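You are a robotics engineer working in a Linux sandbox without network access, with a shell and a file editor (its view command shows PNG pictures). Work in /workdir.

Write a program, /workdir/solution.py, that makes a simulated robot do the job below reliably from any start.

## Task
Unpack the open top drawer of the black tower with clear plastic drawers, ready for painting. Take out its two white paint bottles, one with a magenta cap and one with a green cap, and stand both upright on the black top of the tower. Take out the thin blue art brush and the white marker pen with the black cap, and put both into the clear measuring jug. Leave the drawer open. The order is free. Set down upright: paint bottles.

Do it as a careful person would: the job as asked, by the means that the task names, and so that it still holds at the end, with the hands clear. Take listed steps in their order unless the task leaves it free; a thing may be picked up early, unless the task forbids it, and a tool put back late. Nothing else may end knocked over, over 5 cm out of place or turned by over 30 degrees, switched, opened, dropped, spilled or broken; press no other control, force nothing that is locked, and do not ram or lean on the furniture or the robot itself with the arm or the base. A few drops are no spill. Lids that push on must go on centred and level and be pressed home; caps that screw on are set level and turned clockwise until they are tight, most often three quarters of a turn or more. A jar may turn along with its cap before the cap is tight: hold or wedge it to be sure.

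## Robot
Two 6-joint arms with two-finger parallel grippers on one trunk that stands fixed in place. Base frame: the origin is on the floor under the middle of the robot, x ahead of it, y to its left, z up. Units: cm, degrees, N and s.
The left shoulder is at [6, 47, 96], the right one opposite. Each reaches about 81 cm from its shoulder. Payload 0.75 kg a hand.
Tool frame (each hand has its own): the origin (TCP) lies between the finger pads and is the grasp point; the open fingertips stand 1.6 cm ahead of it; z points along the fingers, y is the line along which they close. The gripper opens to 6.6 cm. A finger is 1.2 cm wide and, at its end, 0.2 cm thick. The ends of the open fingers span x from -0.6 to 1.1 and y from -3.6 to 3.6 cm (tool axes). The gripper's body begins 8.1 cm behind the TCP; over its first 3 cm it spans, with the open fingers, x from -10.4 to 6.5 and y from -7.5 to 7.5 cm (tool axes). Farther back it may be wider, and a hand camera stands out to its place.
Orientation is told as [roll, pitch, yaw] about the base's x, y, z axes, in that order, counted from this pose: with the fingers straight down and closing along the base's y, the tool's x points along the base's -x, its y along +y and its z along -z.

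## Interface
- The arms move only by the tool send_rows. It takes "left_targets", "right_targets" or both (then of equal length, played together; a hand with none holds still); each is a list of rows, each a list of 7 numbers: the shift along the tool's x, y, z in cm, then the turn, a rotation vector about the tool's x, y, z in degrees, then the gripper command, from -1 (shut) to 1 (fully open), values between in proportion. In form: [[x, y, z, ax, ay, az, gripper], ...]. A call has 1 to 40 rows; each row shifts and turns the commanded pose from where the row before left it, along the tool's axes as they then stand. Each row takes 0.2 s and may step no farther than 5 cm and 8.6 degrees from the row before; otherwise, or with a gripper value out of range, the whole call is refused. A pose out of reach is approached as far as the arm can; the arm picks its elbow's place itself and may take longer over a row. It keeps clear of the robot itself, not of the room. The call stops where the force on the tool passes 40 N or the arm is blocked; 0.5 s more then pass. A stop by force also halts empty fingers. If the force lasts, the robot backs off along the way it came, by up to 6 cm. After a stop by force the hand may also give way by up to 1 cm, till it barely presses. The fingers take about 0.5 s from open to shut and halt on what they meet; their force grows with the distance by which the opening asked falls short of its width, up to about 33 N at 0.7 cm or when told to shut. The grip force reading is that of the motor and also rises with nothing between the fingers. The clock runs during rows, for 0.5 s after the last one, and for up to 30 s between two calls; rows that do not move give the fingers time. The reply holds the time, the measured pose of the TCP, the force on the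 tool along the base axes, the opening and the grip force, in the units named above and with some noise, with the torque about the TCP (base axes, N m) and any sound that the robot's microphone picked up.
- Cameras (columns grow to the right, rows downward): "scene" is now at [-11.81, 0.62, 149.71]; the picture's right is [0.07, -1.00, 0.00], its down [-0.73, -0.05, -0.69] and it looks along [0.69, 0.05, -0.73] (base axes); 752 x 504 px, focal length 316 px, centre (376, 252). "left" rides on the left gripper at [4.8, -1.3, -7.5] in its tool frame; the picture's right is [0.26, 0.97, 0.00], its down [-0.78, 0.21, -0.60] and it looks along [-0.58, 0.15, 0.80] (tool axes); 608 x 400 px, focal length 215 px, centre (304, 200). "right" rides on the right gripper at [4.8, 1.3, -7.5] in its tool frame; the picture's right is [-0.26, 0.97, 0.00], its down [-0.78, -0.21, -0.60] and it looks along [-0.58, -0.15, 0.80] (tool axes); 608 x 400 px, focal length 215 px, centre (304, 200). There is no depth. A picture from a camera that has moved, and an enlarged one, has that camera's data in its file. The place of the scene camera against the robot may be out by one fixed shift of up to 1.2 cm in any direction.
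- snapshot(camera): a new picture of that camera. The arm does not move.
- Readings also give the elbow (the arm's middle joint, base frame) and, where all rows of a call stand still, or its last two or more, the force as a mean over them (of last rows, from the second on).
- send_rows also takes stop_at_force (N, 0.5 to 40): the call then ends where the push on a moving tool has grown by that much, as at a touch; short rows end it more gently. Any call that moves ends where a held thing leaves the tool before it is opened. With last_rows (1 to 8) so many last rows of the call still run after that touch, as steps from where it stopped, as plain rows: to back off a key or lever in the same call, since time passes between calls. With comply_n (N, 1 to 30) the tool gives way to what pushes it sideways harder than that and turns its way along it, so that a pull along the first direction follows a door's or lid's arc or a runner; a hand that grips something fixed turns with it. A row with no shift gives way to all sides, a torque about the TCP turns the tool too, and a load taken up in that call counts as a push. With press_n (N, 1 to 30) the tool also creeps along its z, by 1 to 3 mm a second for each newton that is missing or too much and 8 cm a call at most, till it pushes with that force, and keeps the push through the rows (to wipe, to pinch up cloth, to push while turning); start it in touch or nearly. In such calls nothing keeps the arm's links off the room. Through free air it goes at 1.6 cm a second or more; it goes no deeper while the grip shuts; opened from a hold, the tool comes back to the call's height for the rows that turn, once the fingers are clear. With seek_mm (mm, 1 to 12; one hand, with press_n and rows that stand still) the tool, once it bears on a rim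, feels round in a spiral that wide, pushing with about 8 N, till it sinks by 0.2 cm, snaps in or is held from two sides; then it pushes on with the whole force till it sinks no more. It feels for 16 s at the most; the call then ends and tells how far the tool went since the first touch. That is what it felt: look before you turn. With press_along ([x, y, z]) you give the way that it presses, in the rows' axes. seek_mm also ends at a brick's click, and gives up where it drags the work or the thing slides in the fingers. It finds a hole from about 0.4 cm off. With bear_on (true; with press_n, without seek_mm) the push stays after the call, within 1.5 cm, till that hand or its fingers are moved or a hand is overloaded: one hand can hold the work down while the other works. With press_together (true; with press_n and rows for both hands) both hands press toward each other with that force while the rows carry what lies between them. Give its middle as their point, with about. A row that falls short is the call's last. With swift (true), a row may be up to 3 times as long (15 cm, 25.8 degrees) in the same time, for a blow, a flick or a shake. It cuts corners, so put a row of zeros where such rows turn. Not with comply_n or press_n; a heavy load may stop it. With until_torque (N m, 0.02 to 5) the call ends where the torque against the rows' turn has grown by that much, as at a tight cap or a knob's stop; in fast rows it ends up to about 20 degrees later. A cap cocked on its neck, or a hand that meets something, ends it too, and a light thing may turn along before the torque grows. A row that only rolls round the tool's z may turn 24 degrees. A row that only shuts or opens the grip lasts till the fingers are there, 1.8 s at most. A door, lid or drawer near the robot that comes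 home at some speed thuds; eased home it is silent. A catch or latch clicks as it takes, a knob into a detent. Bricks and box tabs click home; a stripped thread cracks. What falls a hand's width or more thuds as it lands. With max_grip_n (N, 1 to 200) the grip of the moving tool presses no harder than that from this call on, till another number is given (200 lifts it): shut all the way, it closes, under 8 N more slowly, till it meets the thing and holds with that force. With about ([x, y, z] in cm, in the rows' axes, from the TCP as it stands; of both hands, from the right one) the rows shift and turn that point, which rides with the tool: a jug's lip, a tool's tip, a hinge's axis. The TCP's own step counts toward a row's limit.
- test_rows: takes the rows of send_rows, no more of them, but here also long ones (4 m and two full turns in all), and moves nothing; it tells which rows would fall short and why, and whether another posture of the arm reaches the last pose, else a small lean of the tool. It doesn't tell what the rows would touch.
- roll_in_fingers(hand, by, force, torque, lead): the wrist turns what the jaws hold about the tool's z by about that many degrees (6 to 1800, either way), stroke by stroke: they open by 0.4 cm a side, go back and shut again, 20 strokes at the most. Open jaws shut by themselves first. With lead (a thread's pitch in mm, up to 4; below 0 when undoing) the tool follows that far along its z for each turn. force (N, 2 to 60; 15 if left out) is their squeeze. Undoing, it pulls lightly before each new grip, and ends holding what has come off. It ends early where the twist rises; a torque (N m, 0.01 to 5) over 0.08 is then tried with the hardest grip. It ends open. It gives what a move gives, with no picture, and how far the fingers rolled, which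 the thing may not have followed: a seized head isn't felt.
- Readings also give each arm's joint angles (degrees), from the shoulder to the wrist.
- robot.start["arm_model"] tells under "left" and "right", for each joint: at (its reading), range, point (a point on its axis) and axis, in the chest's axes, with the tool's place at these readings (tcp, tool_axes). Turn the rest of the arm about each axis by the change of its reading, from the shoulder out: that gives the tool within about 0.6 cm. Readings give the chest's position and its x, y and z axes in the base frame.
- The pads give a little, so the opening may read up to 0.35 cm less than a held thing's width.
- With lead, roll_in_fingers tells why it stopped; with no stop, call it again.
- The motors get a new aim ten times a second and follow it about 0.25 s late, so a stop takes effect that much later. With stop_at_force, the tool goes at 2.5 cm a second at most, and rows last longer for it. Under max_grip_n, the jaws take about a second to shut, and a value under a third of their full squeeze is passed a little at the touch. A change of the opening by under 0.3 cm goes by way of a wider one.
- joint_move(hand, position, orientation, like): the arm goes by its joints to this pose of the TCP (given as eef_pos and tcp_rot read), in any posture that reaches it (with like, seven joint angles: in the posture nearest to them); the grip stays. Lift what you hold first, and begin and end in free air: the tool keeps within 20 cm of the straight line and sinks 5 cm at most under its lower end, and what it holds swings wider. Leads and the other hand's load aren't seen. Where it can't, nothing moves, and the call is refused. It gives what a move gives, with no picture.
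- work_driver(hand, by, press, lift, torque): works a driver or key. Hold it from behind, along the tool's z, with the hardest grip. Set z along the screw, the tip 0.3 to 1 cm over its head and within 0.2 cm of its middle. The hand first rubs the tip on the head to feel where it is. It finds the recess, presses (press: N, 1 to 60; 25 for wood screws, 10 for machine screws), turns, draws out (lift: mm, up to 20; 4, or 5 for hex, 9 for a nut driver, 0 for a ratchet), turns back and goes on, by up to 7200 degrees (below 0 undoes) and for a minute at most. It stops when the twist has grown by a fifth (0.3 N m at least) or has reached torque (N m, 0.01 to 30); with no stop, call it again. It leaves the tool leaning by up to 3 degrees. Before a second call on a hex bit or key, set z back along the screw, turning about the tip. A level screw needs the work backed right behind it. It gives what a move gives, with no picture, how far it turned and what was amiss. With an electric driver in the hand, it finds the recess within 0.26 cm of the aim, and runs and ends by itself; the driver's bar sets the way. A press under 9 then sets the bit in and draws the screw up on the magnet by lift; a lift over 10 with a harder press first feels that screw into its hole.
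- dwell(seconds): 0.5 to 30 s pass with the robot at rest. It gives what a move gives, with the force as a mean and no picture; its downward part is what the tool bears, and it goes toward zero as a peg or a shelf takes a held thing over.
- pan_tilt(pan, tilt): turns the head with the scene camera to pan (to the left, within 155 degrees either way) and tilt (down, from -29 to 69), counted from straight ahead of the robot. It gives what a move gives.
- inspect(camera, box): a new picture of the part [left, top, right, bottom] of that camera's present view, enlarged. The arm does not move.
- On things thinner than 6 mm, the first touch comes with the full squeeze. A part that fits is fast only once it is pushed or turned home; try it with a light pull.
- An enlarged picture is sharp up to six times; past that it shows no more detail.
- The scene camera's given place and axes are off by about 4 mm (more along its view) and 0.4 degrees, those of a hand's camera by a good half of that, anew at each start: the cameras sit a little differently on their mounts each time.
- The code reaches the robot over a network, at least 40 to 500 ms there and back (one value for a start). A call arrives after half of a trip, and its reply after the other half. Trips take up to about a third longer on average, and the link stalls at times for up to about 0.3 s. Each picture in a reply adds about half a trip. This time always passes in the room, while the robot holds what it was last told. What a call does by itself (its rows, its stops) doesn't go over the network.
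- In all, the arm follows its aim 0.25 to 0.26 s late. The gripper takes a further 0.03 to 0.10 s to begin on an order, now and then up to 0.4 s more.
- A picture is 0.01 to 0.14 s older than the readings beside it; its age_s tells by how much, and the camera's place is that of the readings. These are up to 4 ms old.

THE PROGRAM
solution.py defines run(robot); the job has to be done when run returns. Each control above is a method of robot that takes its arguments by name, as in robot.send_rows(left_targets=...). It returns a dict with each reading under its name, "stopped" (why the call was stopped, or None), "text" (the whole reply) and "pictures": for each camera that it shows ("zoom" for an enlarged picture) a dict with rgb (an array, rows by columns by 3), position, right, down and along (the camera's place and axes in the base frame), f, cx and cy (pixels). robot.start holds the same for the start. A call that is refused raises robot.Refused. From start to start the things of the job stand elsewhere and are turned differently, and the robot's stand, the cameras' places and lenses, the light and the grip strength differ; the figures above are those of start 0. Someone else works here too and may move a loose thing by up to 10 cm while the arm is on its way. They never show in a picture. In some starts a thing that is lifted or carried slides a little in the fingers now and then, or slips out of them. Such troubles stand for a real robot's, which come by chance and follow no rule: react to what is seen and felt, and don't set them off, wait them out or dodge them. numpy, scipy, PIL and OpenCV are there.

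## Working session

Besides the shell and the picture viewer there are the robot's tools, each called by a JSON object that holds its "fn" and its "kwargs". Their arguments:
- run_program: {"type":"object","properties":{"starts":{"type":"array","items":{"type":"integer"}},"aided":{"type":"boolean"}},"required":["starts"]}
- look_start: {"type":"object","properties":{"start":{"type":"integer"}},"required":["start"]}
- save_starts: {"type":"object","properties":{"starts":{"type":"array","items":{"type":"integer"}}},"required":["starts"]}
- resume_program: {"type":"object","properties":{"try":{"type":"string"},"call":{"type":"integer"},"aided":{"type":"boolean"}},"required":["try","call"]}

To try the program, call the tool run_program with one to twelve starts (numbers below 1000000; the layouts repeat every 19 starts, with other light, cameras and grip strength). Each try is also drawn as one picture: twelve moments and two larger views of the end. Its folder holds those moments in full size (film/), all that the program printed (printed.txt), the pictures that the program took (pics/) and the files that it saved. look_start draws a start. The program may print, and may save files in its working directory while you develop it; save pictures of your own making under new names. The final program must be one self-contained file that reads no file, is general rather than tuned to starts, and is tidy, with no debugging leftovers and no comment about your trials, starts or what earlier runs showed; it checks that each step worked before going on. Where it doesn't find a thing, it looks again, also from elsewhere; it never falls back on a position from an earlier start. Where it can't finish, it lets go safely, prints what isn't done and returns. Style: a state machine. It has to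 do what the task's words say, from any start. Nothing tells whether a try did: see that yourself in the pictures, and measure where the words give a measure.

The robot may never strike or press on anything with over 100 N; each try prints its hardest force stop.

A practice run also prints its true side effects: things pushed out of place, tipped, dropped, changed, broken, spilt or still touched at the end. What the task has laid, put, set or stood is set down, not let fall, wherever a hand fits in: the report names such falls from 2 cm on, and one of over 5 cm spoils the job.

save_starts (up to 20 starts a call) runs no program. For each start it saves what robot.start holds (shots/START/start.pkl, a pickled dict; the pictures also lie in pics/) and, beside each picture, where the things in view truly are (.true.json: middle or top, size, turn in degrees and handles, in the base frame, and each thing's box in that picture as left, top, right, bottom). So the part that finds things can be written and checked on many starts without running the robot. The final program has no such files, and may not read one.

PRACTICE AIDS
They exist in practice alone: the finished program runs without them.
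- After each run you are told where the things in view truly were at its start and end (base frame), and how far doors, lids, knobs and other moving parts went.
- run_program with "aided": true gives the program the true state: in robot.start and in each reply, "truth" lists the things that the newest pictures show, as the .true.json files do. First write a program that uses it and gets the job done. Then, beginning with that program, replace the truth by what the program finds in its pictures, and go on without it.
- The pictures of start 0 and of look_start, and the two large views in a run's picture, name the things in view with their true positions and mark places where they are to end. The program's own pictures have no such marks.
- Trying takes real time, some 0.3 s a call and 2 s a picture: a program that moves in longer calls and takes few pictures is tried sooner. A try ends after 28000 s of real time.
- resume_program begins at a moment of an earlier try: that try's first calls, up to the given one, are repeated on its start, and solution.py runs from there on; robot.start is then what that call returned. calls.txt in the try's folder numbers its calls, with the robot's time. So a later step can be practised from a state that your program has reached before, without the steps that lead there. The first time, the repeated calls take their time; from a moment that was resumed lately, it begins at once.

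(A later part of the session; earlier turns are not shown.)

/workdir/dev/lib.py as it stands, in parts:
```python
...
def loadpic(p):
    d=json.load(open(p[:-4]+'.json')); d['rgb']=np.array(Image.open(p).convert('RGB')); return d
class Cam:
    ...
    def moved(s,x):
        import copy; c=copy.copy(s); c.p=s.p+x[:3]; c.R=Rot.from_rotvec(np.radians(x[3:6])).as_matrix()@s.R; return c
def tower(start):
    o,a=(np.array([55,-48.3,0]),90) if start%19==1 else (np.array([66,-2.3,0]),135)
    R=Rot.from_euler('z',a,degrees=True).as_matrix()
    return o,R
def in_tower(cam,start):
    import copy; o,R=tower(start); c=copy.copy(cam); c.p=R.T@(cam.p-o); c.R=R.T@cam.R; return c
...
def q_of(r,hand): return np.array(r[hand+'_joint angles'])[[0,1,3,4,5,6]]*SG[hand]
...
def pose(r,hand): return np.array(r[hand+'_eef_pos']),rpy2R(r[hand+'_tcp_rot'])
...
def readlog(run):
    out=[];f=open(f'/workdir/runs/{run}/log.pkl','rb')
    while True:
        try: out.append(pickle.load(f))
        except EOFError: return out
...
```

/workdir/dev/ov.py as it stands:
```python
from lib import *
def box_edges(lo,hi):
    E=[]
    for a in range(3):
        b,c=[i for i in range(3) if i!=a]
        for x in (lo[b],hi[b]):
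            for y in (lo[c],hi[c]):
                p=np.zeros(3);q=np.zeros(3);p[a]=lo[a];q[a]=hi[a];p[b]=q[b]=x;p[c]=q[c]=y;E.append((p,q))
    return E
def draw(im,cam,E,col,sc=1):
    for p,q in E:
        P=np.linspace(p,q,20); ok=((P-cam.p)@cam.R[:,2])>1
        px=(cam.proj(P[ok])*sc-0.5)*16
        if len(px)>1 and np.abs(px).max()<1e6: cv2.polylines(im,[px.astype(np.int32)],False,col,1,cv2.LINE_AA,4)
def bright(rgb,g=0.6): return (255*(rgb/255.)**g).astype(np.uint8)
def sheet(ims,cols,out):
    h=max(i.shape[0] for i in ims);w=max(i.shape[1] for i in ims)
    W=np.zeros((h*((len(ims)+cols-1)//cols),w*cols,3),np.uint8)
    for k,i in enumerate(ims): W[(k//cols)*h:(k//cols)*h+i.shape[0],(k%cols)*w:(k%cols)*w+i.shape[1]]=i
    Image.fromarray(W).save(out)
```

{"fn": "run_program", "kwargs": {"starts": [0,19], "aided": true}}

```text
start 0: the program ran to its end; ended at 44 s after 28 calls; force stops 0; side effects: none; picture: runs/006_start0/film.png
truly, at the start (base frame, cm): magenta paint bottle middle [37.8, 4.4, 73.9], turned -125.0 degrees; plastic drawer tower top top [66.0, -2.3, 88.0], turned -135.0 degrees; sea green paint bottle middle [47.9, 33.7, 73.9], turned 80.0 degrees; art brush middle [50.1, 23.3, 67.0], turned 133.0 degrees; measuring jug middle [63.2, 10.8, 95.2], turned -33.0 degrees; marker pen middle [34.7, 20.5, 67.5], turned 135.0 degrees; lid middle [47.9, 33.7, 80.8], turned 80.0 degrees
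truly, at the end (base frame, cm): magenta paint bottle middle [37.8, 4.4, 73.9], turned -125.0 degrees; plastic drawer tower top top [66.0, -2.3, 88.0], turned -135.0 degrees; sea green paint bottle middle [47.9, 33.7, 73.9], turned 80.0 degrees; art brush middle [50.1, 23.3, 67.0], turned 133.0 degrees; measuring jug middle [63.2, 10.8, 95.2], turned -33.0 degrees; marker pen middle [34.7, 20.5, 67.5], turned 135.0 degrees; lid middle [37.8, 4.4, 80.8], turned -125.0 degrees; lid middle [47.9, 33.7, 80.8], turned 80.0 degrees; tower's top drawer middle [45.6, 18.0, 72.9], slid to 28.0 (shut 0.0, open 30.4); marker cap middle [31.2, 16.8, 67.5], turned 135.0 degrees
truly, parts that move: tower's top drawer slides from 0 (shut) to 304 (open) mm: 280 at the start, 280 to 280 on the way, 280 at the end
None err [-0.11  0.1   0.21] [ 0.2 -0.1  0.2] [1.0, -1.3, 6.0] [-38.6  -7.6  90.3 -17.7  55.8  25.8] 6.63
None err [ 0.37 -0.01  0.13] [0.5 0.  0.3] [-5.3, 6.1, 0.5] [ -40.3   19.5   82.1 -101.2   44.9   74.2] 0.02
None err [ 0.46 -0.13 -0.79] [0.5 0.4 0.2] [13.1, -8.0, 4.9] [-38.2  -6.5  90.7 -18.4  54.9  26.6] 6.58
None err [-0.14  0.09  0.37] [-0.3 -0.4 -0.1] [-10.8, 6.1, -6.3] [-34.1   7.2  82.1  -0.   90.2  11. ] 0.0
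None err [ 0.15  0.02 -0.78] [ 0.8  0.9 -0. ] [9.7, -6.4, 0.1] [-31.8  -0.8 110.1  -5.5  52.5  15.9] 0.0
None err [-0.05  0.03 -1.37] [1.1 1.8 0.3] [0.6, -0.2, -5.7] [-32.2  -2.  101.5 -14.   39.2  19.8] 0.0
None err [-0.03  0.27  0.12] [-0.1  0.   0.5] [-11.7, 7.5, -4.1] [-33.7   8.2  95.4  -2.1  66.5  71.6] 0.0
None err [-0.03  0.2   0.16] [-0.  -0.   0.1] [-4.5, 2.7, 2.6] [-33.8   8.3  95.1  -2.   66.7 131.8] 0.0
None err [0.04 0.03 0.12] [-0.  -0.1 -0.2] [0.8, 0.0, 0.4] [-34.    8.6  94.9  -2.   66.6  11.9] 0.0
None err [0.01 0.01 0.09] [-0.  -0.  -0.3] [-3.4, 1.7, 0.3] [-34.    8.6  94.9  -2.1  66.7 -47.9] 0.0
None err [0.08 0.03 0.04] [ 0.1 -0.3 -0.2] [-3.5, 3.2, -1.3] [ -34.     8.6   95.    -1.9   66.4 -108.1] 0.0
None err [0.06 0.08 0.02] [ 0.1 -0.1  0.2] [4.6, -2.9, 5.0] [-33.9   8.6  95.   -2.   66.6  11.5] 0.0
None err [0.15 0.09 0.56] [-0.2 -0.6 -0. ] [1.4, -0.7, 5.8] [-36.7  17.7 108.2  -1.8  43.6   9.6] 0.0
None err [-0.22 -0.16 -0.87] [ 1.1  0.4 -0. ] [2.1, -0.5, -7.6] [-50.7 -12.3 107.5   1.4  76.   -5.7] 0.0

start 19: the program ran to its end; ended at 46 s after 28 calls; force stops 0; side effects: none; picture: runs/006_start19/film.png
truly, at the start (base frame, cm): magenta paint bottle middle [37.8, 4.4, 73.9], turned -125.0 degrees; plastic drawer tower top top [66.0, -2.3, 88.0], turned -135.0 degrees; sea green paint bottle middle [47.9, 33.7, 73.9], turned 80.0 degrees; art brush middle [50.1, 23.3, 67.0], turned 133.0 degrees; measuring jug middle [63.2, 10.8, 95.2], turned -33.0 degrees; marker pen middle [34.7, 20.5, 67.5], turned 135.0 degrees
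truly, at the end (base frame, cm): magenta paint bottle middle [37.8, 4.4, 73.9], turned -125.0 degrees; plastic drawer tower top top [66.0, -2.3, 88.0], turned -135.0 degrees; sea green paint bottle middle [47.9, 33.7, 73.9], turned 80.0 degrees; art brush middle [50.1, 23.3, 67.0], turned 133.0 degrees; measuring jug middle [63.2, 10.8, 95.2], turned -33.0 degrees; marker pen middle [34.7, 20.5, 67.5], turned 135.0 degrees; lid middle [37.8, 4.4, 80.8], turned -125.0 degrees; lid middle [47.9, 33.7, 80.8], turned 80.0 degrees; tower's top drawer middle [45.6, 18.0, 72.9], slid to 28.0 (shut 0.0, open 30.4); marker cap middle [31.2, 16.8, 67.5], turned 135.0 degrees
truly, parts that move: tower's top drawer slides from 0 (shut) to 304 (open) mm: 280 at the start, 280 to 280 on the way, 280 at the end
None err [ 0.07  0.06 -0.29] [ 0.4  0.5 -0.1] [7.2, -5.6, 7.7] [-38.2  -7.   90.4 -18.5  55.9  26.5] 6.58
None err [0.11 0.27 0.02] [0.4 0.1 0.3] [-12.0, 10.2, -1.5] [ -39.7   19.7   81.9 -100.2   47.3   72.7] 0.0
None err [ 0.58 -0.38 -0.89] [ 0.7  0.6 -0. ] [11.2, -9.9, 5.1] [-38.3  -5.8  90.  -18.4  55.3  26.7] 6.61
None err [-0.3   0.03  0.18] [-0.4  0.  -0.6] [-8.8, 5.4, -6.0] [-34.1   7.2  82.5  -0.3  90.1  11.5] 0.0
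None err [ 0.13 -0.12 -0.68] [0.3 1.2 0.1] [12.0, -9.1, 0.9] [-31.8  -0.7 109.9  -6.1  52.7  16. ] 0.0
None err [ 0.07 -0.02 -1.43] [1.1 1.5 0.1] [-0.7, 1.6, -5.6] [-32.2  -1.9 101.6 -14.2  38.7  20.4] 0.0
None err [-0.02  0.06  0.09] [-0.5  0.3  0.3] [-10.4, 7.8, -4.3] [-33.7   8.5  95.1  -2.6  66.6  71.9] 0.0
None err [-0.02  0.01  0.05] [-0.3  0.1 -0.2] [-9.4, 5.1, -3.9] [-33.8   8.5  95.1  -2.4  66.5 132.1] 0.0
None err [-0.01  0.05  0.06] [-0.  -0.  -0.3] [-4.3, 2.5, -1.0] [-33.9   8.6  95.   -2.2  66.7  12.2] 0.0
None err [0.01 0.02 0.06] [-0.1  0.  -0.6] [0.9, -1.3, 2.4] [-33.8   8.6  95.   -2.4  66.6 -47.5] 0.0
None err [-0.   -0.04  0.08] [-0.2  0.1 -0.3] [-5.2, 3.7, -1.0] [ -33.9    8.6   95.    -2.4   66.6 -107.8] 0.0
None err [-0.01  0.   -0.1 ] [-0.3  0.1  0.2] [2.3, 0.1, 2.3] [-33.9   8.6  95.2  -2.3  66.3  11.7] 0.0
None err [-0.11  0.03  0.7 ] [-0.4 -0.4 -0.2] [2.8, -1.2, 5.8] [-36.8  17.2 108.6  -2.3  43.7   9.9] 0.0
None err [-0.11  0.34 -0.93] [ 0.8  0.6 -0.2] [2.8, -1.0, -7.2] [-49.6 -12.9 108.2   0.8  75.8  -4.4] 0.0
```

```bash
cd /workdir/dev; python3 -c "
from ov import *
L=readlog('006_start0')
import glob
ims=[];last=None
zs=sorted(glob.glob('../runs/006_start0/pics/*zoom.png'));k=0
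for n,name,kw,r in L:
    if 'left_eef_pos' in r: last=r
    if name=='inspect':
        c=Cam(loadpic(zs[k]));k+=1; p,R=pose(last,'left'); c.p=R.T@(c.p-p); c.R=R.T@c.R; im=bright(c.rgb,0.5); print(c.p.round(1))
        E=[((x,0,-24),(x,0,2)) for x in range(-12,13,2)]+[((-12,0,z),(12,0,z)) for z in range(-24,3,2)] if abs(c.p[1])>abs(c.p[0]) else [((0,x,-24),(0,x,2)) for x in range(-12,13,2)]+[((0,-12,z),(0,12,z)) for z in range(-24,3,2)]
        o=im.copy(); draw(o,c,E,(255,0,0)); im=cv2.addWeighted(im,.7,o,.3,0)
        draw(im,c,[((0,0,0),(2,0,0))],(255,0,0));draw(im,c,[((0,0,0),(0,2,0))],(0,255,0));draw(im,c,[((0,0,0),(0,0,2))],(0,0,255))
        ims.append(im)
sheet(ims,2,'../v/a.png')
ims=[]
for f in sorted(glob.glob('../runs/006_start0/pics/*left.png'))[1:]:
    c=in_tower(Cam(loadpic(f)),0); im=bright(c.rgb,.8)
    draw(im,c,box_edges([-19.5,-19.5,88],[19.5,19.5,88]),(255,0,0))
    draw(im,c,box_edges([9.8,-17.9,66.3],[47.4,17.9,86.5]),(0,160,0))
    draw(im,c,[((40.5,-7.3,67),(18.06,-6.5,67)),((38.3,0,67.5),(38.3,13.1,67.5)),((38.3,-12.7,66.5),(38.3,-12.7,81.7)),((24.7,15.2,66.5),(24.7,15.2,81.7))],(255,255,0))
    ims.append(im)
sheet(ims,3,'../v/b.png')
"
```

```text
[ -0.1 -63.2  -8.5]
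[ -0.1 -63.2  -8.5]
[ -0.1 -63.2  -8.5]
```

View /workdir/v/a.png

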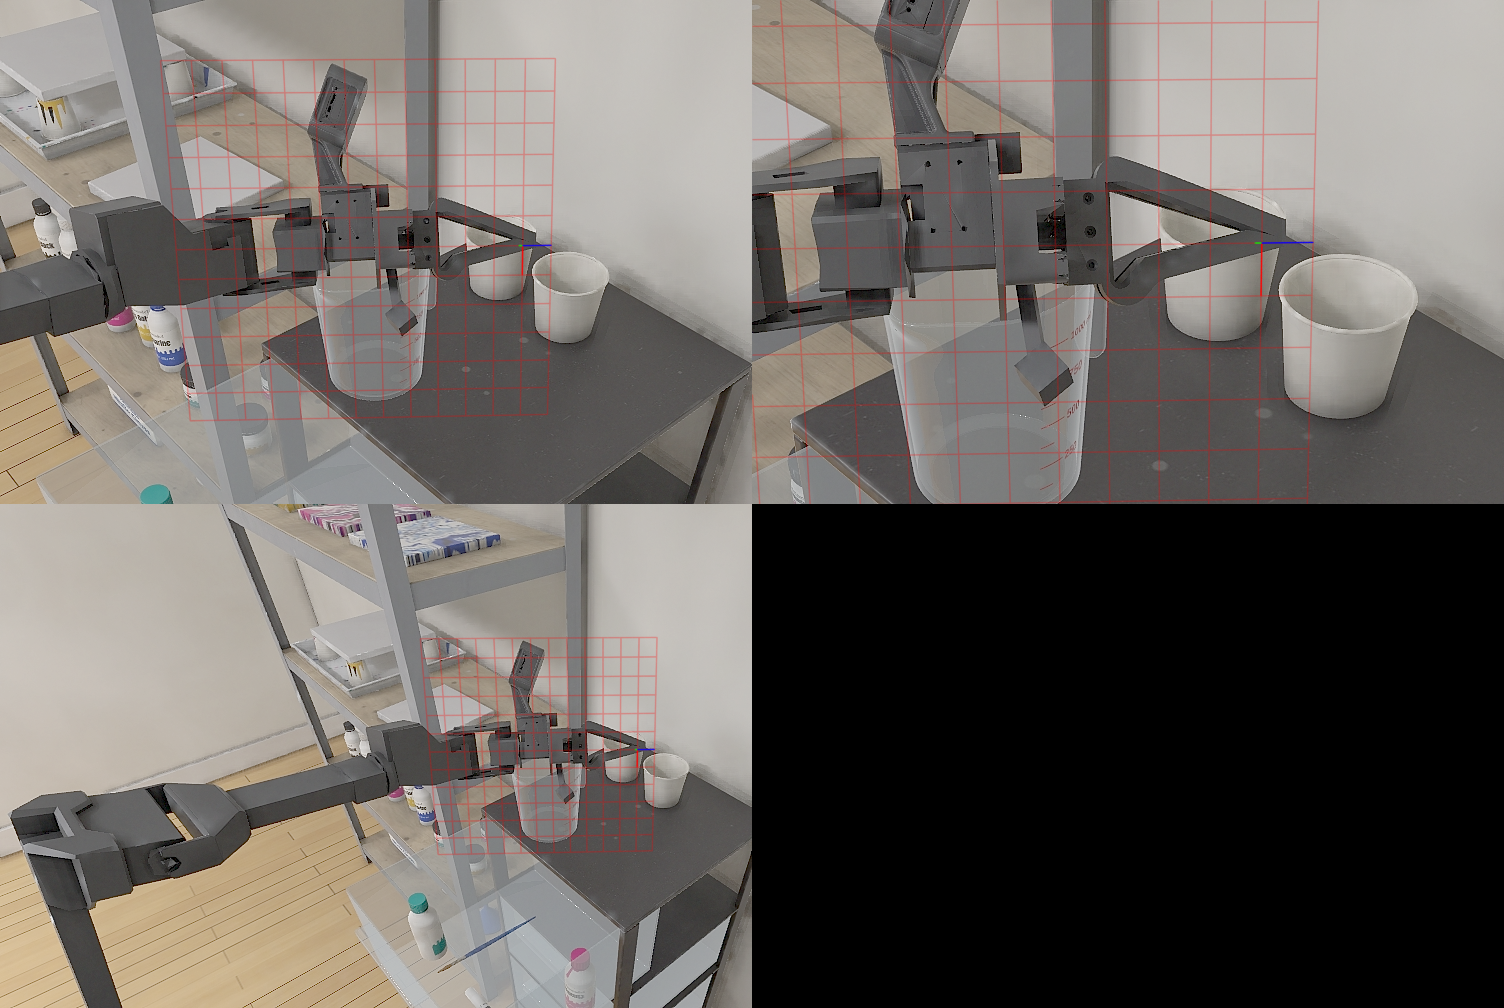

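View /workdir/v/b.png

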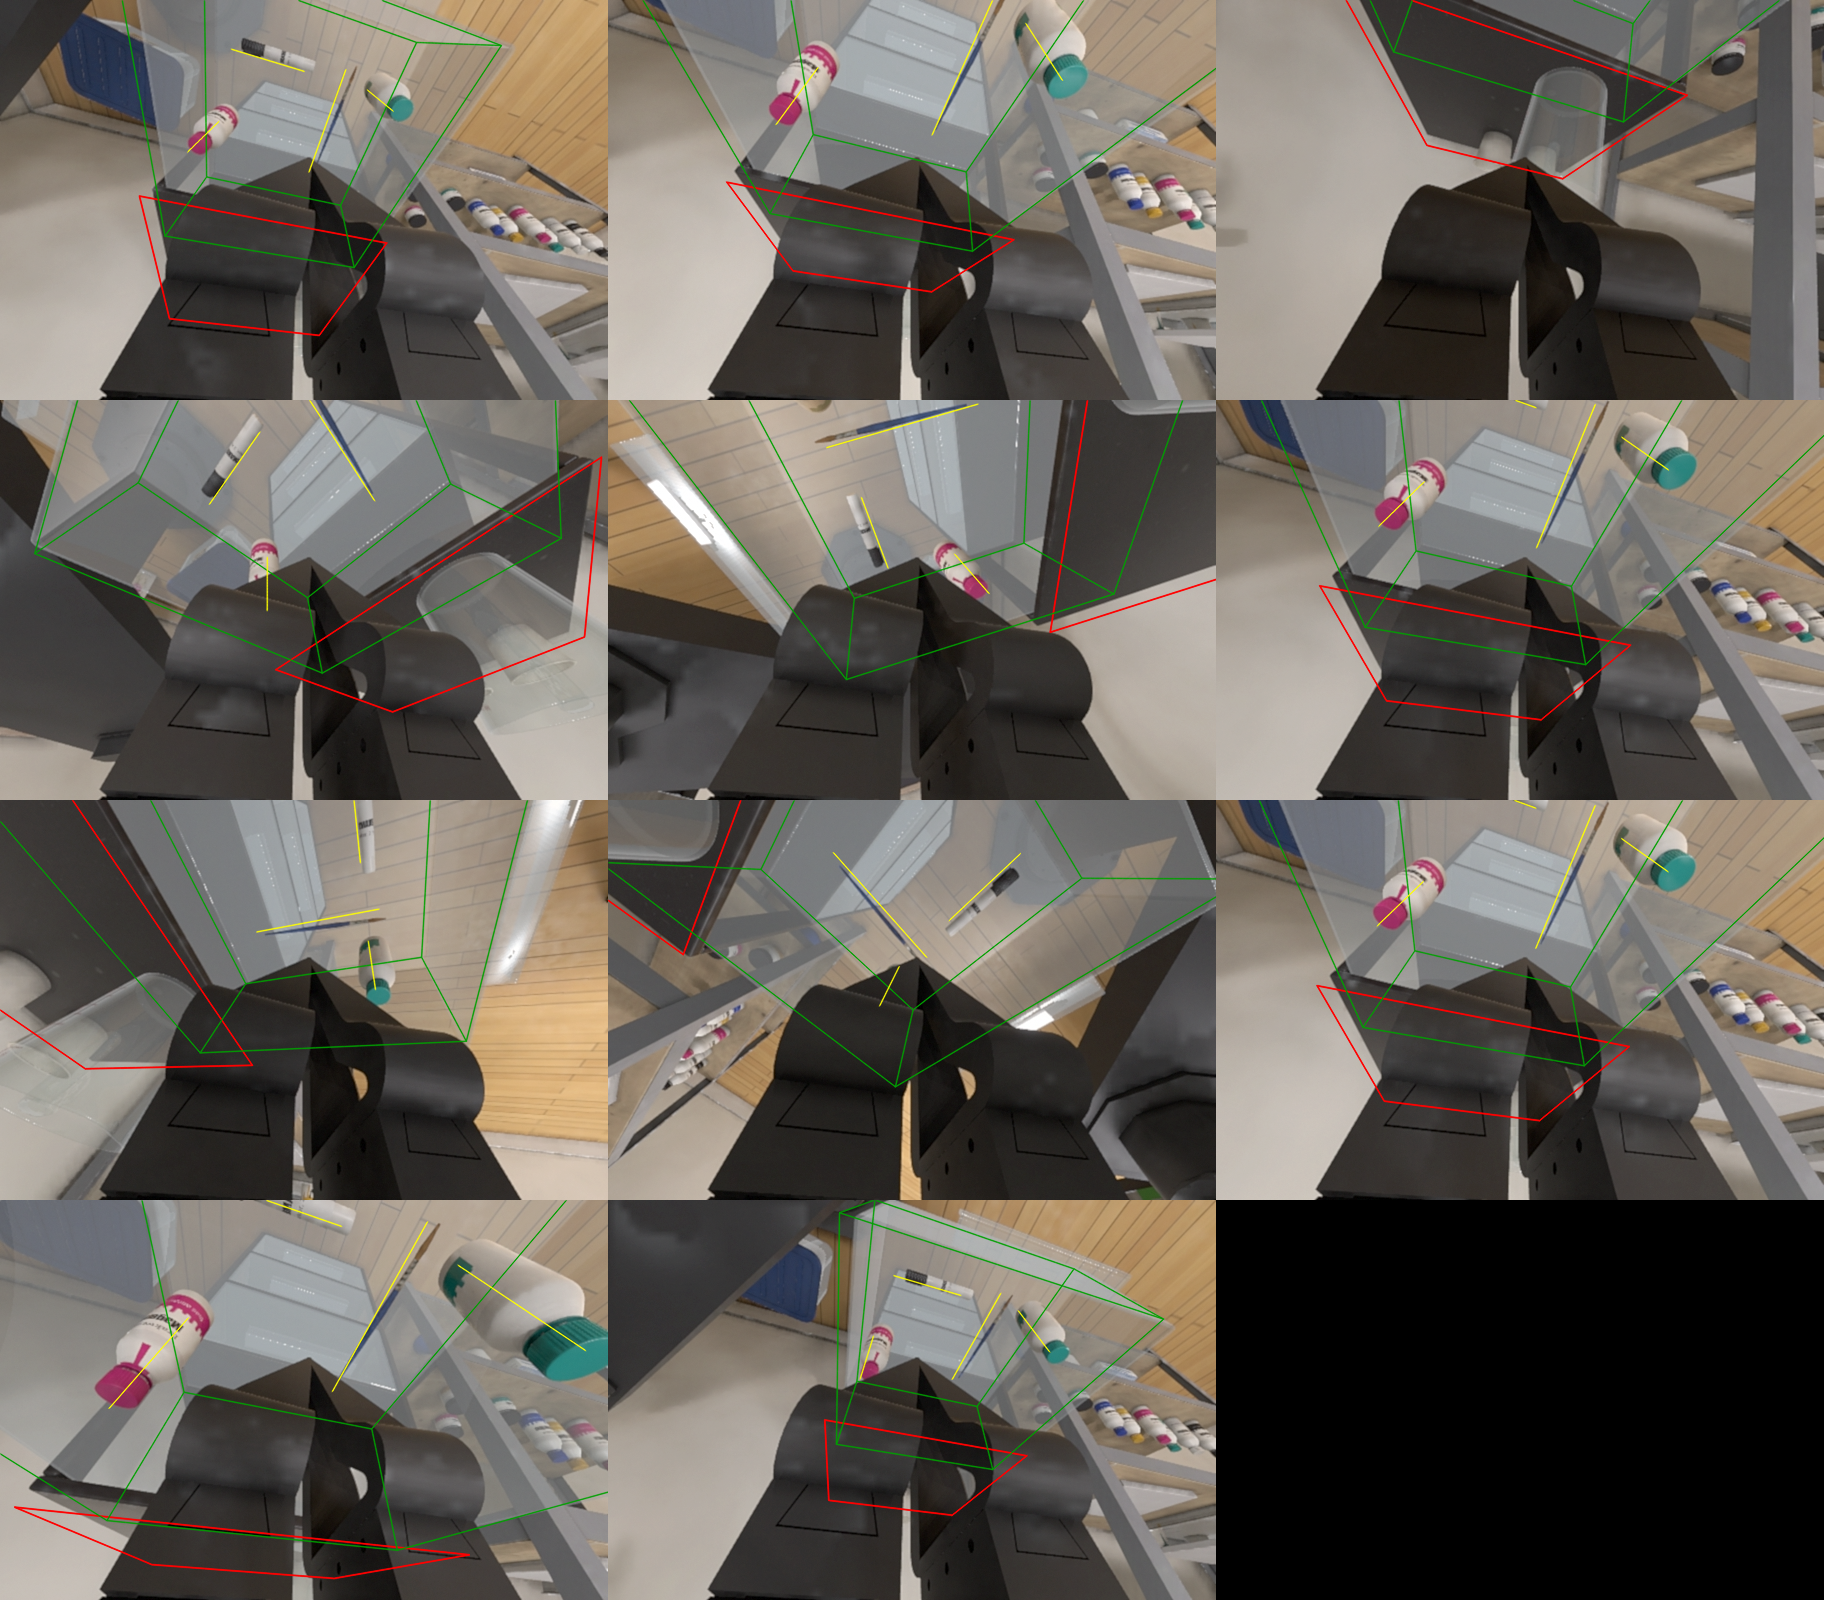

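```bash
cd /workdir/dev; python3 -c "
from ov import *
import glob
F=sorted(glob.glob('../runs/006_start19/pics/*left.png'))[1:]
ims=[cv2.resize(bright(loadpic(F[k])['rgb'],.8),None,fx=1.6,fy=1.6,interpolation=cv2.INTER_CUBIC) for k in (0,3,9,10)]
sheet(ims,2,'../v/b.png')
"
```

```text
(no output)
```

View /workdir/v/b.png

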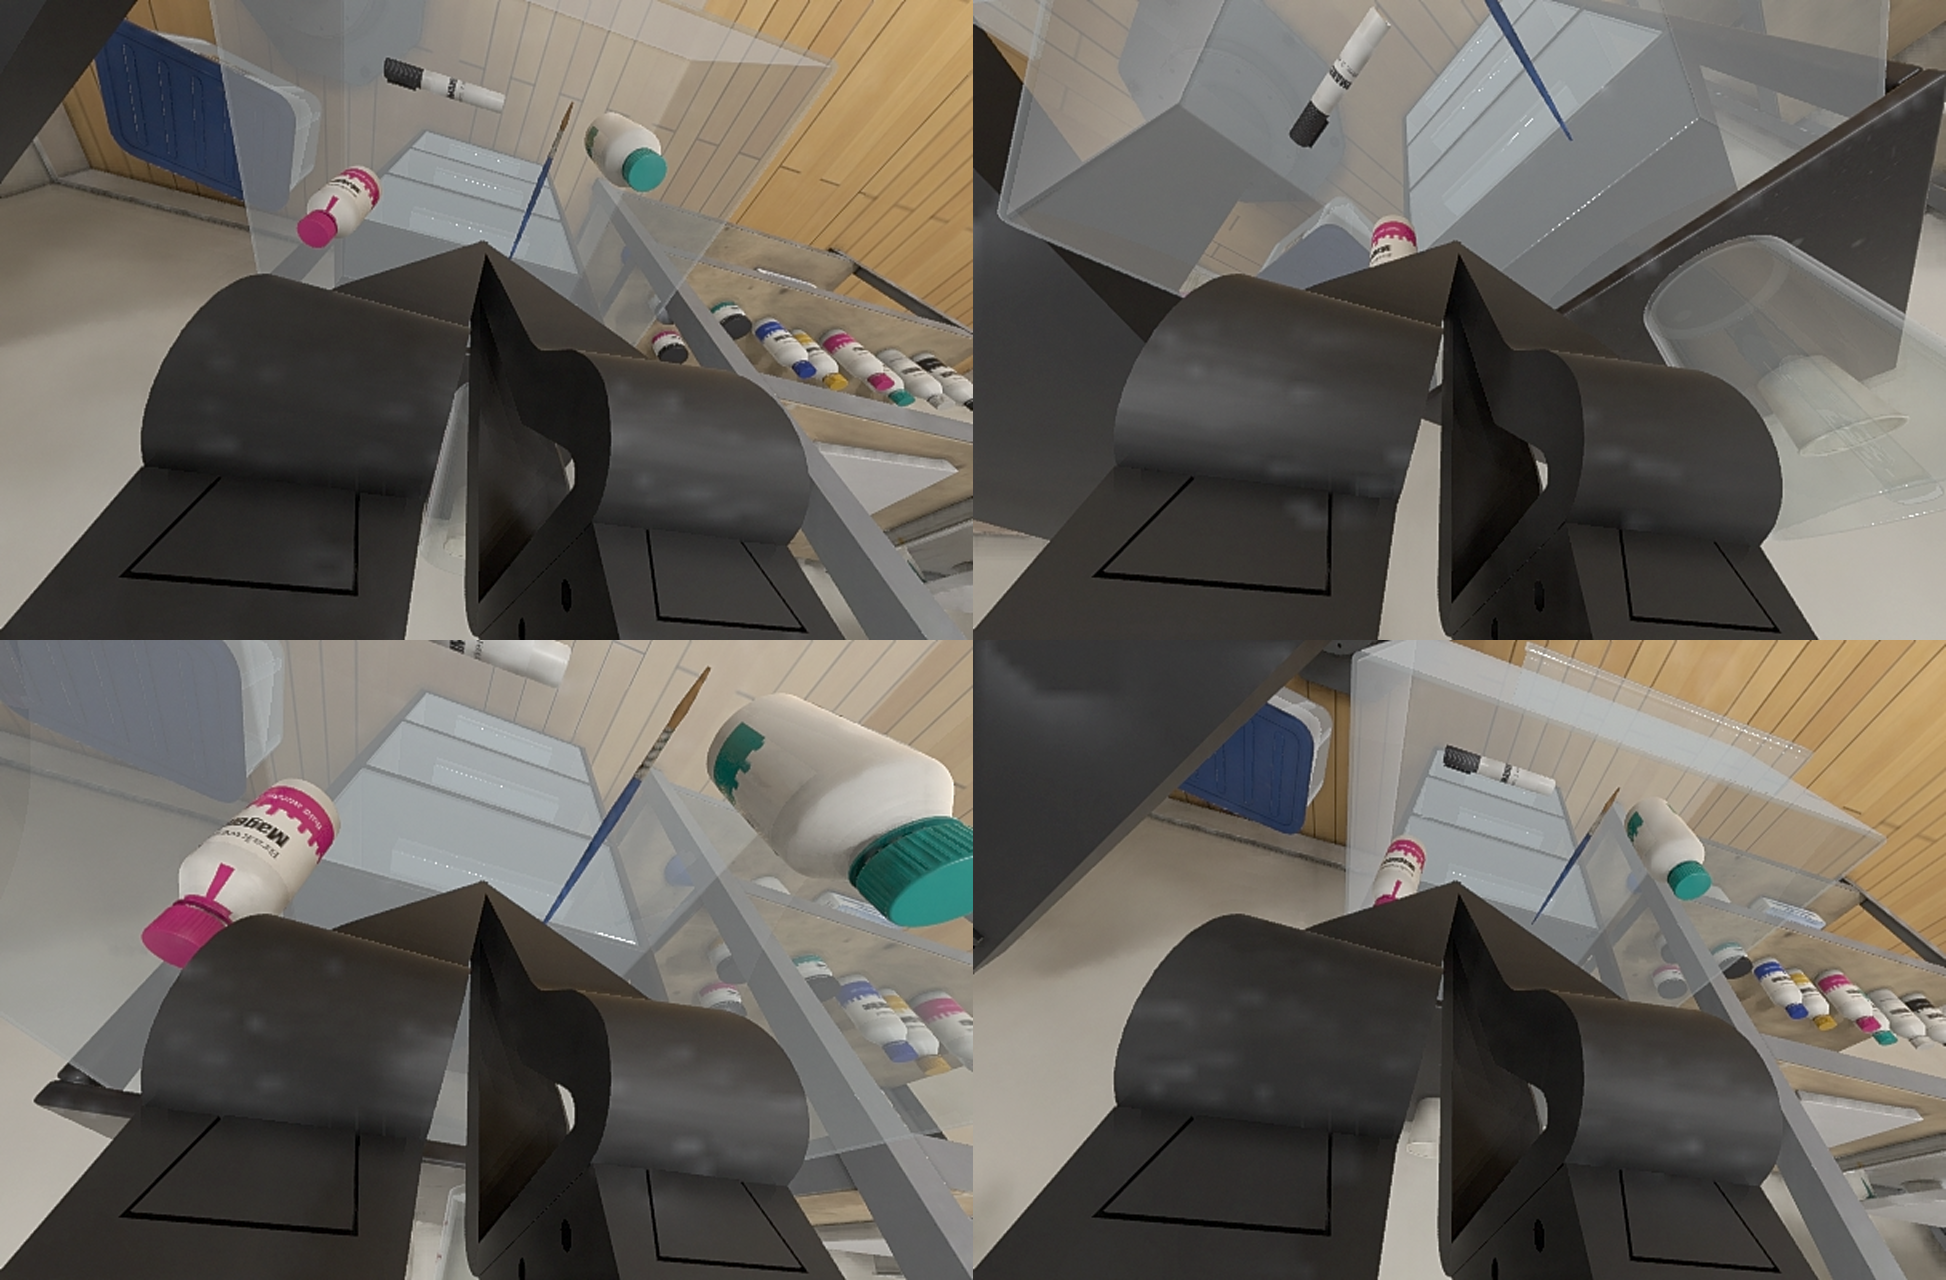

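```bash
cd /workdir/dev; cat > edges.py <<'E'
from ov import *
from scipy.optimize import least_squares
G0=dict(th=19.5,tz=87.0,df=47.4,dw=17.9,dr=86.5,dz=66.3,db=9.8,lf=19.4,lw=17.9,l1=65.2,l2=44.,l3=23.,l4=2.,hu=50,hw=8.5)
def model(g):
    h=g['th'];E=[]
    for z in (88,g['tz']):
        E+=[((h,-h,z),(h,h,z)),((-h,h,z),(h,h,z)),((-h,-h,z),(h,-h,z))]
    E+=[((-h,-h,88),(-h,h,88))]
    f,w=g['df'],g['dw']
    for z in (g['dr'],g['dz']):
        E+=[((f,-w,z),(f,w,z)),((19.5,w,z),(f,w,z)),((19.5,-w,z),(f,-w,z))]
    E+=[((f,s*w,g['dz']),(f,s*w,g['dr'])) for s in (-1,1)]
    f,w=g['lf'],g['lw']
    E+=[((f,s*w,g['l4']),(f,s*w,g['l1'])) for s in (-1,1)]
    E+=[((f,-w,g[k]),(f,w,g[k])) for k in ('l1','l2','l3','l4')]
    return np.array(E,float)
LSD=cv2.createLineSegmentDetector(cv2.LSD_REFINE_STD,0.8,0.6,1.2)
def segments(rgb,minlen=14):
    lab=cv2.cvtColor(cv2.GaussianBlur(rgb,(0,0),0.7).astype(np.float32)/255,cv2.COLOR_RGB2Lab)
    out=[]
    for ch in (lab[...,0]*3,lab[...,2]*5+90):
        s=LSD.detect(np.clip(ch,0,255).astype(np.uint8))[0]
        if s is not None: out.append(s.reshape(-1,2,2)+0.5)
    S=np.concatenate(out).astype(float)
    return S[np.linalg.norm(S[:,0]-S[:,1],axis=1)>minlen]
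def seg_rays(cam,S):
    d=np.concatenate([(S-cam.c)/cam.f,np.ones((len(S),2,1))],2); return d/np.linalg.norm(d,axis=2,keepdims=True)
def pairs(cam,rays,E,tol,atol):
    W=rays@cam.R.T; a=E[:,0]-cam.p; b=E[:,1]-cam.p
    a/=np.linalg.norm(a,axis=1)[:,None]; b/=np.linalg.norm(b,axis=1)[:,None]
    n=np.cross(a,b); n/=np.linalg.norm(n,axis=1)[:,None]
    m=np.cross(W[:,0],W[:,1]); m/=np.linalg.norm(m,axis=1)[:,None]
    d=np.abs(W@n.T).max(1); mid=W.mean(1)
    inside=(mid@np.cross(n,a).T>-tol)&(mid@np.cross(b,n).T>-tol)
    return np.nonzero((d<tol)&inside&(np.abs(m@n.T)>np.cos(atol)))
def resid(cam,rays,E,i,j):
    n=np.cross(E[j,0]-cam.p,E[j,1]-cam.p); n/=np.linalg.norm(n,axis=1)[:,None]
    return np.einsum('kij,kj->ki',rays[i]@cam.R.T,n)
def about(cam,x,c):
    k=cam.moved(np.r_[0,0,0,x[3:]]); k.p=c+x[:3]+Rot.from_rotvec(x[3:],degrees=True).apply(cam.p-c); return k
def fit(cam,tcp,E,verbose=False):
    S=segments(cam.rgb); rays=seg_rays(cam,S); ln=np.linalg.norm(rays[:,0]-rays[:,1],axis=1)
    i,j=pairs(cam,rays,E,np.radians(9),np.radians(12))
    r0=resid(cam,rays,E,i,j); J=np.stack([(resid(about(cam,np.eye(6)[k]*.1,tcp),rays,E,i,j)-r0)/.1 for k in range(6)],-1)
    g=np.arange(-7,7.1,.7); H=np.stack(np.meshgrid(g,g,g),-1).reshape(-1,3)
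    r=np.abs(r0[None]+np.einsum('kij,hj->hki',J[...,3:],H)).max(2)
    w=np.exp(-(r/np.radians(.9))**2)*ln[i]
    sc=sum(np.sqrt(w[:,j==e].sum(1)) for e in np.unique(j))
    best=None;tried=[]
    for h in np.argsort(-sc)[:200]:
        if any(np.abs(H[h]-t).max()<1.5 for t in tried): continue
        tried.append(H[h]); x=np.r_[0,0,0,H[h]]
        for s in (1.,.7,.5,.35,.25,.25):
            c=about(cam,x,tcp); r=resid(c,rays,E,i,j); sg=np.radians(s)
            w=np.exp(-(np.abs(r).max(1)/sg)**2/2)*ln[i]/0.1
            A=(J*np.sqrt(w)[:,None,None]/sg).reshape(-1,6); b=(r*np.sqrt(w)[:,None]/sg).ravel()
            P=np.diag(1/np.array([.8,.8,.8,4,4,4])**2)
            x=x-np.linalg.solve(A.T@A+P,A.T@b+P@x)
        q=sum(np.sqrt(w[j==e].sum()) for e in np.unique(j))-0.25*x@P@x
        if best is None or q>best[0]: best=(q,x,w,np.linalg.inv(A.T@A+P))
        if len(tried)>5: break
    q,x,w,C=best; k=w/(ln[i]/0.1)>0.3
    return dict(q=q,x=x,C=C,S=S,rays=rays,i=i[k],j=j[k],ln=ln)
def hand_pics(run,hand='left'):
    import glob
    F=sorted(glob.glob(f'/workdir/runs/{run}/pics/*_{hand}.png'));k=1;out=[]
    L=readlog(run); last=L[0][3]; out.append((F[0],last))
    for n,name,kw,r in L[1:]:
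        if hand+'_eef_pos' in r: last=r
        if name=='snapshot' and kw['camera']==hand: out.append((F[k],last));k+=1
    return out
if __name__=='__main__':
    import sys,time
    np.set_printoptions(precision=2,suppress=True,linewidth=150)
    run=sys.argv[1]; o,Rt=tower(0); E=model(G0); ims=[]
    for f,r in hand_pics(run):
        c=in_tower(Cam(loadpic(f)),0); tcp=Rt.T@(np.array(r['left_eef_pos'])-o); t=time.time()
        F=fit(c,tcp,E); print(round(F['q'],1),F['x'],np.sqrt(np.diag(F['C'])),q_of(r,'left'),round(time.time()-t,2))
        im=bright(c.rgb,.8); draw(im,about(c,F['x'],tcp),E,(255,0,0))
        for s in F['S'][F['i']]: cv2.line(im,tuple(((s[0]-.5)*16).astype(int)),tuple(((s[1]-.5)*16).astype(int)),(0,255,0),1,cv2.LINE_AA,4)
        ims.append(im)
    sheet(ims,3,'../v/b.png')
E
python3 edges.py 006_start0; python3 edges.py 006_start19
```

```text
30.4 [ 0.59  0.34  0.05  1.96  2.24 -0.21] [0.1  0.17 0.09 0.2  0.11 0.1 ] [-36.9  -1.3  61.    0.1 120.8 -36.8] 0.85
25.4 [ 0.63 -0.02  0.32  2.11  2.26  0.49] [0.07 0.12 0.05 0.2  0.09 0.12] [-34.1   7.2  82.1  -0.   90.2  11. ] 0.39
23.1 [0.14 0.26 0.29 1.42 1.99 1.21] [0.11 0.11 0.03 0.17 0.11 0.14] [-31.8  -0.8 110.1  -5.5  52.5  15.9] 0.4
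14.3 [ 0.23 -0.37  0.32  1.37  1.83  1.31] [0.06 0.23 0.09 0.26 0.2  0.2 ] [-32.2  -2.  101.5 -14.   39.2  19.8] 0.18
31.1 [ 0.29 -0.12  0.34  1.52  2.1   0.97] [0.05 0.1  0.03 0.14 0.08 0.08] [-33.7   8.2  95.4  -2.1  66.5  71.6] 0.38
22.9 [ 0.22 -0.47  0.61  1.69  2.52  0.96] [0.04 0.17 0.03 0.18 0.08 0.13] [-33.8   8.3  95.1  -2.   66.7 131.8] 0.24
22.4 [0.32 0.14 0.2  1.9  2.23 0.91] [0.11 0.11 0.03 0.19 0.12 0.14] [-34.    8.6  94.9  -2.   66.6  11.9] 0.38
22.5 [0.27 0.21 0.51 2.28 2.25 0.69] [0.04 0.15 0.03 0.19 0.08 0.13] [-34.    8.6  94.9  -2.1  66.7 -47.9] 0.26
27.1 [-0.22  0.27  0.36  2.1   2.42  0.96] [0.05 0.12 0.03 0.18 0.08 0.09] [ -34.     8.6   95.    -1.9   66.4 -108.1] 0.3
23.0 [0.34 0.16 0.23 1.86 2.2  0.9 ] [0.11 0.11 0.03 0.19 0.11 0.13] [-33.9   8.6  95.   -2.   66.6  11.5] 0.37
22.5 [0.12 0.05 0.2  1.74 2.06 1.5 ] [0.09 0.1  0.03 0.13 0.11 0.14] [-36.7  17.7 108.2  -1.8  43.6   9.6] 0.37
25.5 [0.45 0.32 0.1  2.81 1.88 0.76] [0.04 0.09 0.1  0.17 0.08 0.08] [-50.7 -12.3 107.5   1.4  76.   -5.7] 0.56
32.8 [-0.25 -0.14 -0.26  2.18  1.51 -0.58] [0.05 0.14 0.11 0.17 0.06 0.1 ] [-48.8   1.7  57.4   0.1 121.5 -48.8] 0.78
22.2 [-0.01 -0.36 -0.17  2.15  2.23  0.52] [0.08 0.12 0.05 0.2  0.09 0.16] [-34.1   7.2  82.5  -0.3  90.1  11.5] 0.43
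21.4 [-0.52 -0.37 -0.06  1.83  2.2   1.07] [0.12 0.12 0.03 0.18 0.13 0.15] [-31.8  -0.7 109.9  -6.1  52.7  16. ] 0.37
15.1 [-0.16  0.1   0.57  0.91  2.15  1.42] [0.07 0.22 0.08 0.26 0.19 0.2 ] [-32.2  -1.9 101.6 -14.2  38.7  20.4] 0.23
30.6 [-0.51  0.22  0.1   1.48  2.09  0.87] [0.05 0.11 0.03 0.16 0.08 0.08] [-33.7   8.5  95.1  -2.6  66.6  71.9] 0.32
23.5 [-0.1   0.08  0.19  1.78  2.43  0.72] [0.04 0.19 0.03 0.21 0.08 0.14] [-33.8   8.5  95.1  -2.4  66.5 132.1] 0.23
20.8 [-0.37 -0.09 -0.19  1.71  2.16  0.9 ] [0.13 0.12 0.03 0.2  0.12 0.14] [-33.9   8.6  95.   -2.2  66.7  12.2] 0.35
21.2 [ 0.24  0.08 -0.02  1.98  2.46  0.65] [0.04 0.18 0.03 0.22 0.08 0.15] [-33.8   8.6  95.   -2.4  66.6 -47.5] 0.31
26.7 [0.42 0.25 0.   1.89 2.49 0.7 ] [0.05 0.11 0.03 0.18 0.08 0.09] [ -33.9    8.6   95.    -2.4   66.6 -107.8] 0.34
19.8 [-0.34 -0.13 -0.17  1.78  2.19  0.9 ] [0.13 0.12 0.03 0.21 0.13 0.15] [-33.9   8.6  95.2  -2.3  66.3  11.7] 0.37
21.0 [-0.4   0.01 -0.11  1.17  2.15  1.64] [0.11 0.11 0.03 0.15 0.12 0.14] [-36.8  17.2 108.6  -2.3  43.7   9.9] 0.39
27.1 [-0.24 -0.01 -0.03  2.52  1.72  0.6 ] [0.04 0.09 0.09 0.16 0.08 0.07] [-49.6 -12.9 108.2   0.8  75.8  -4.4] 0.56
```

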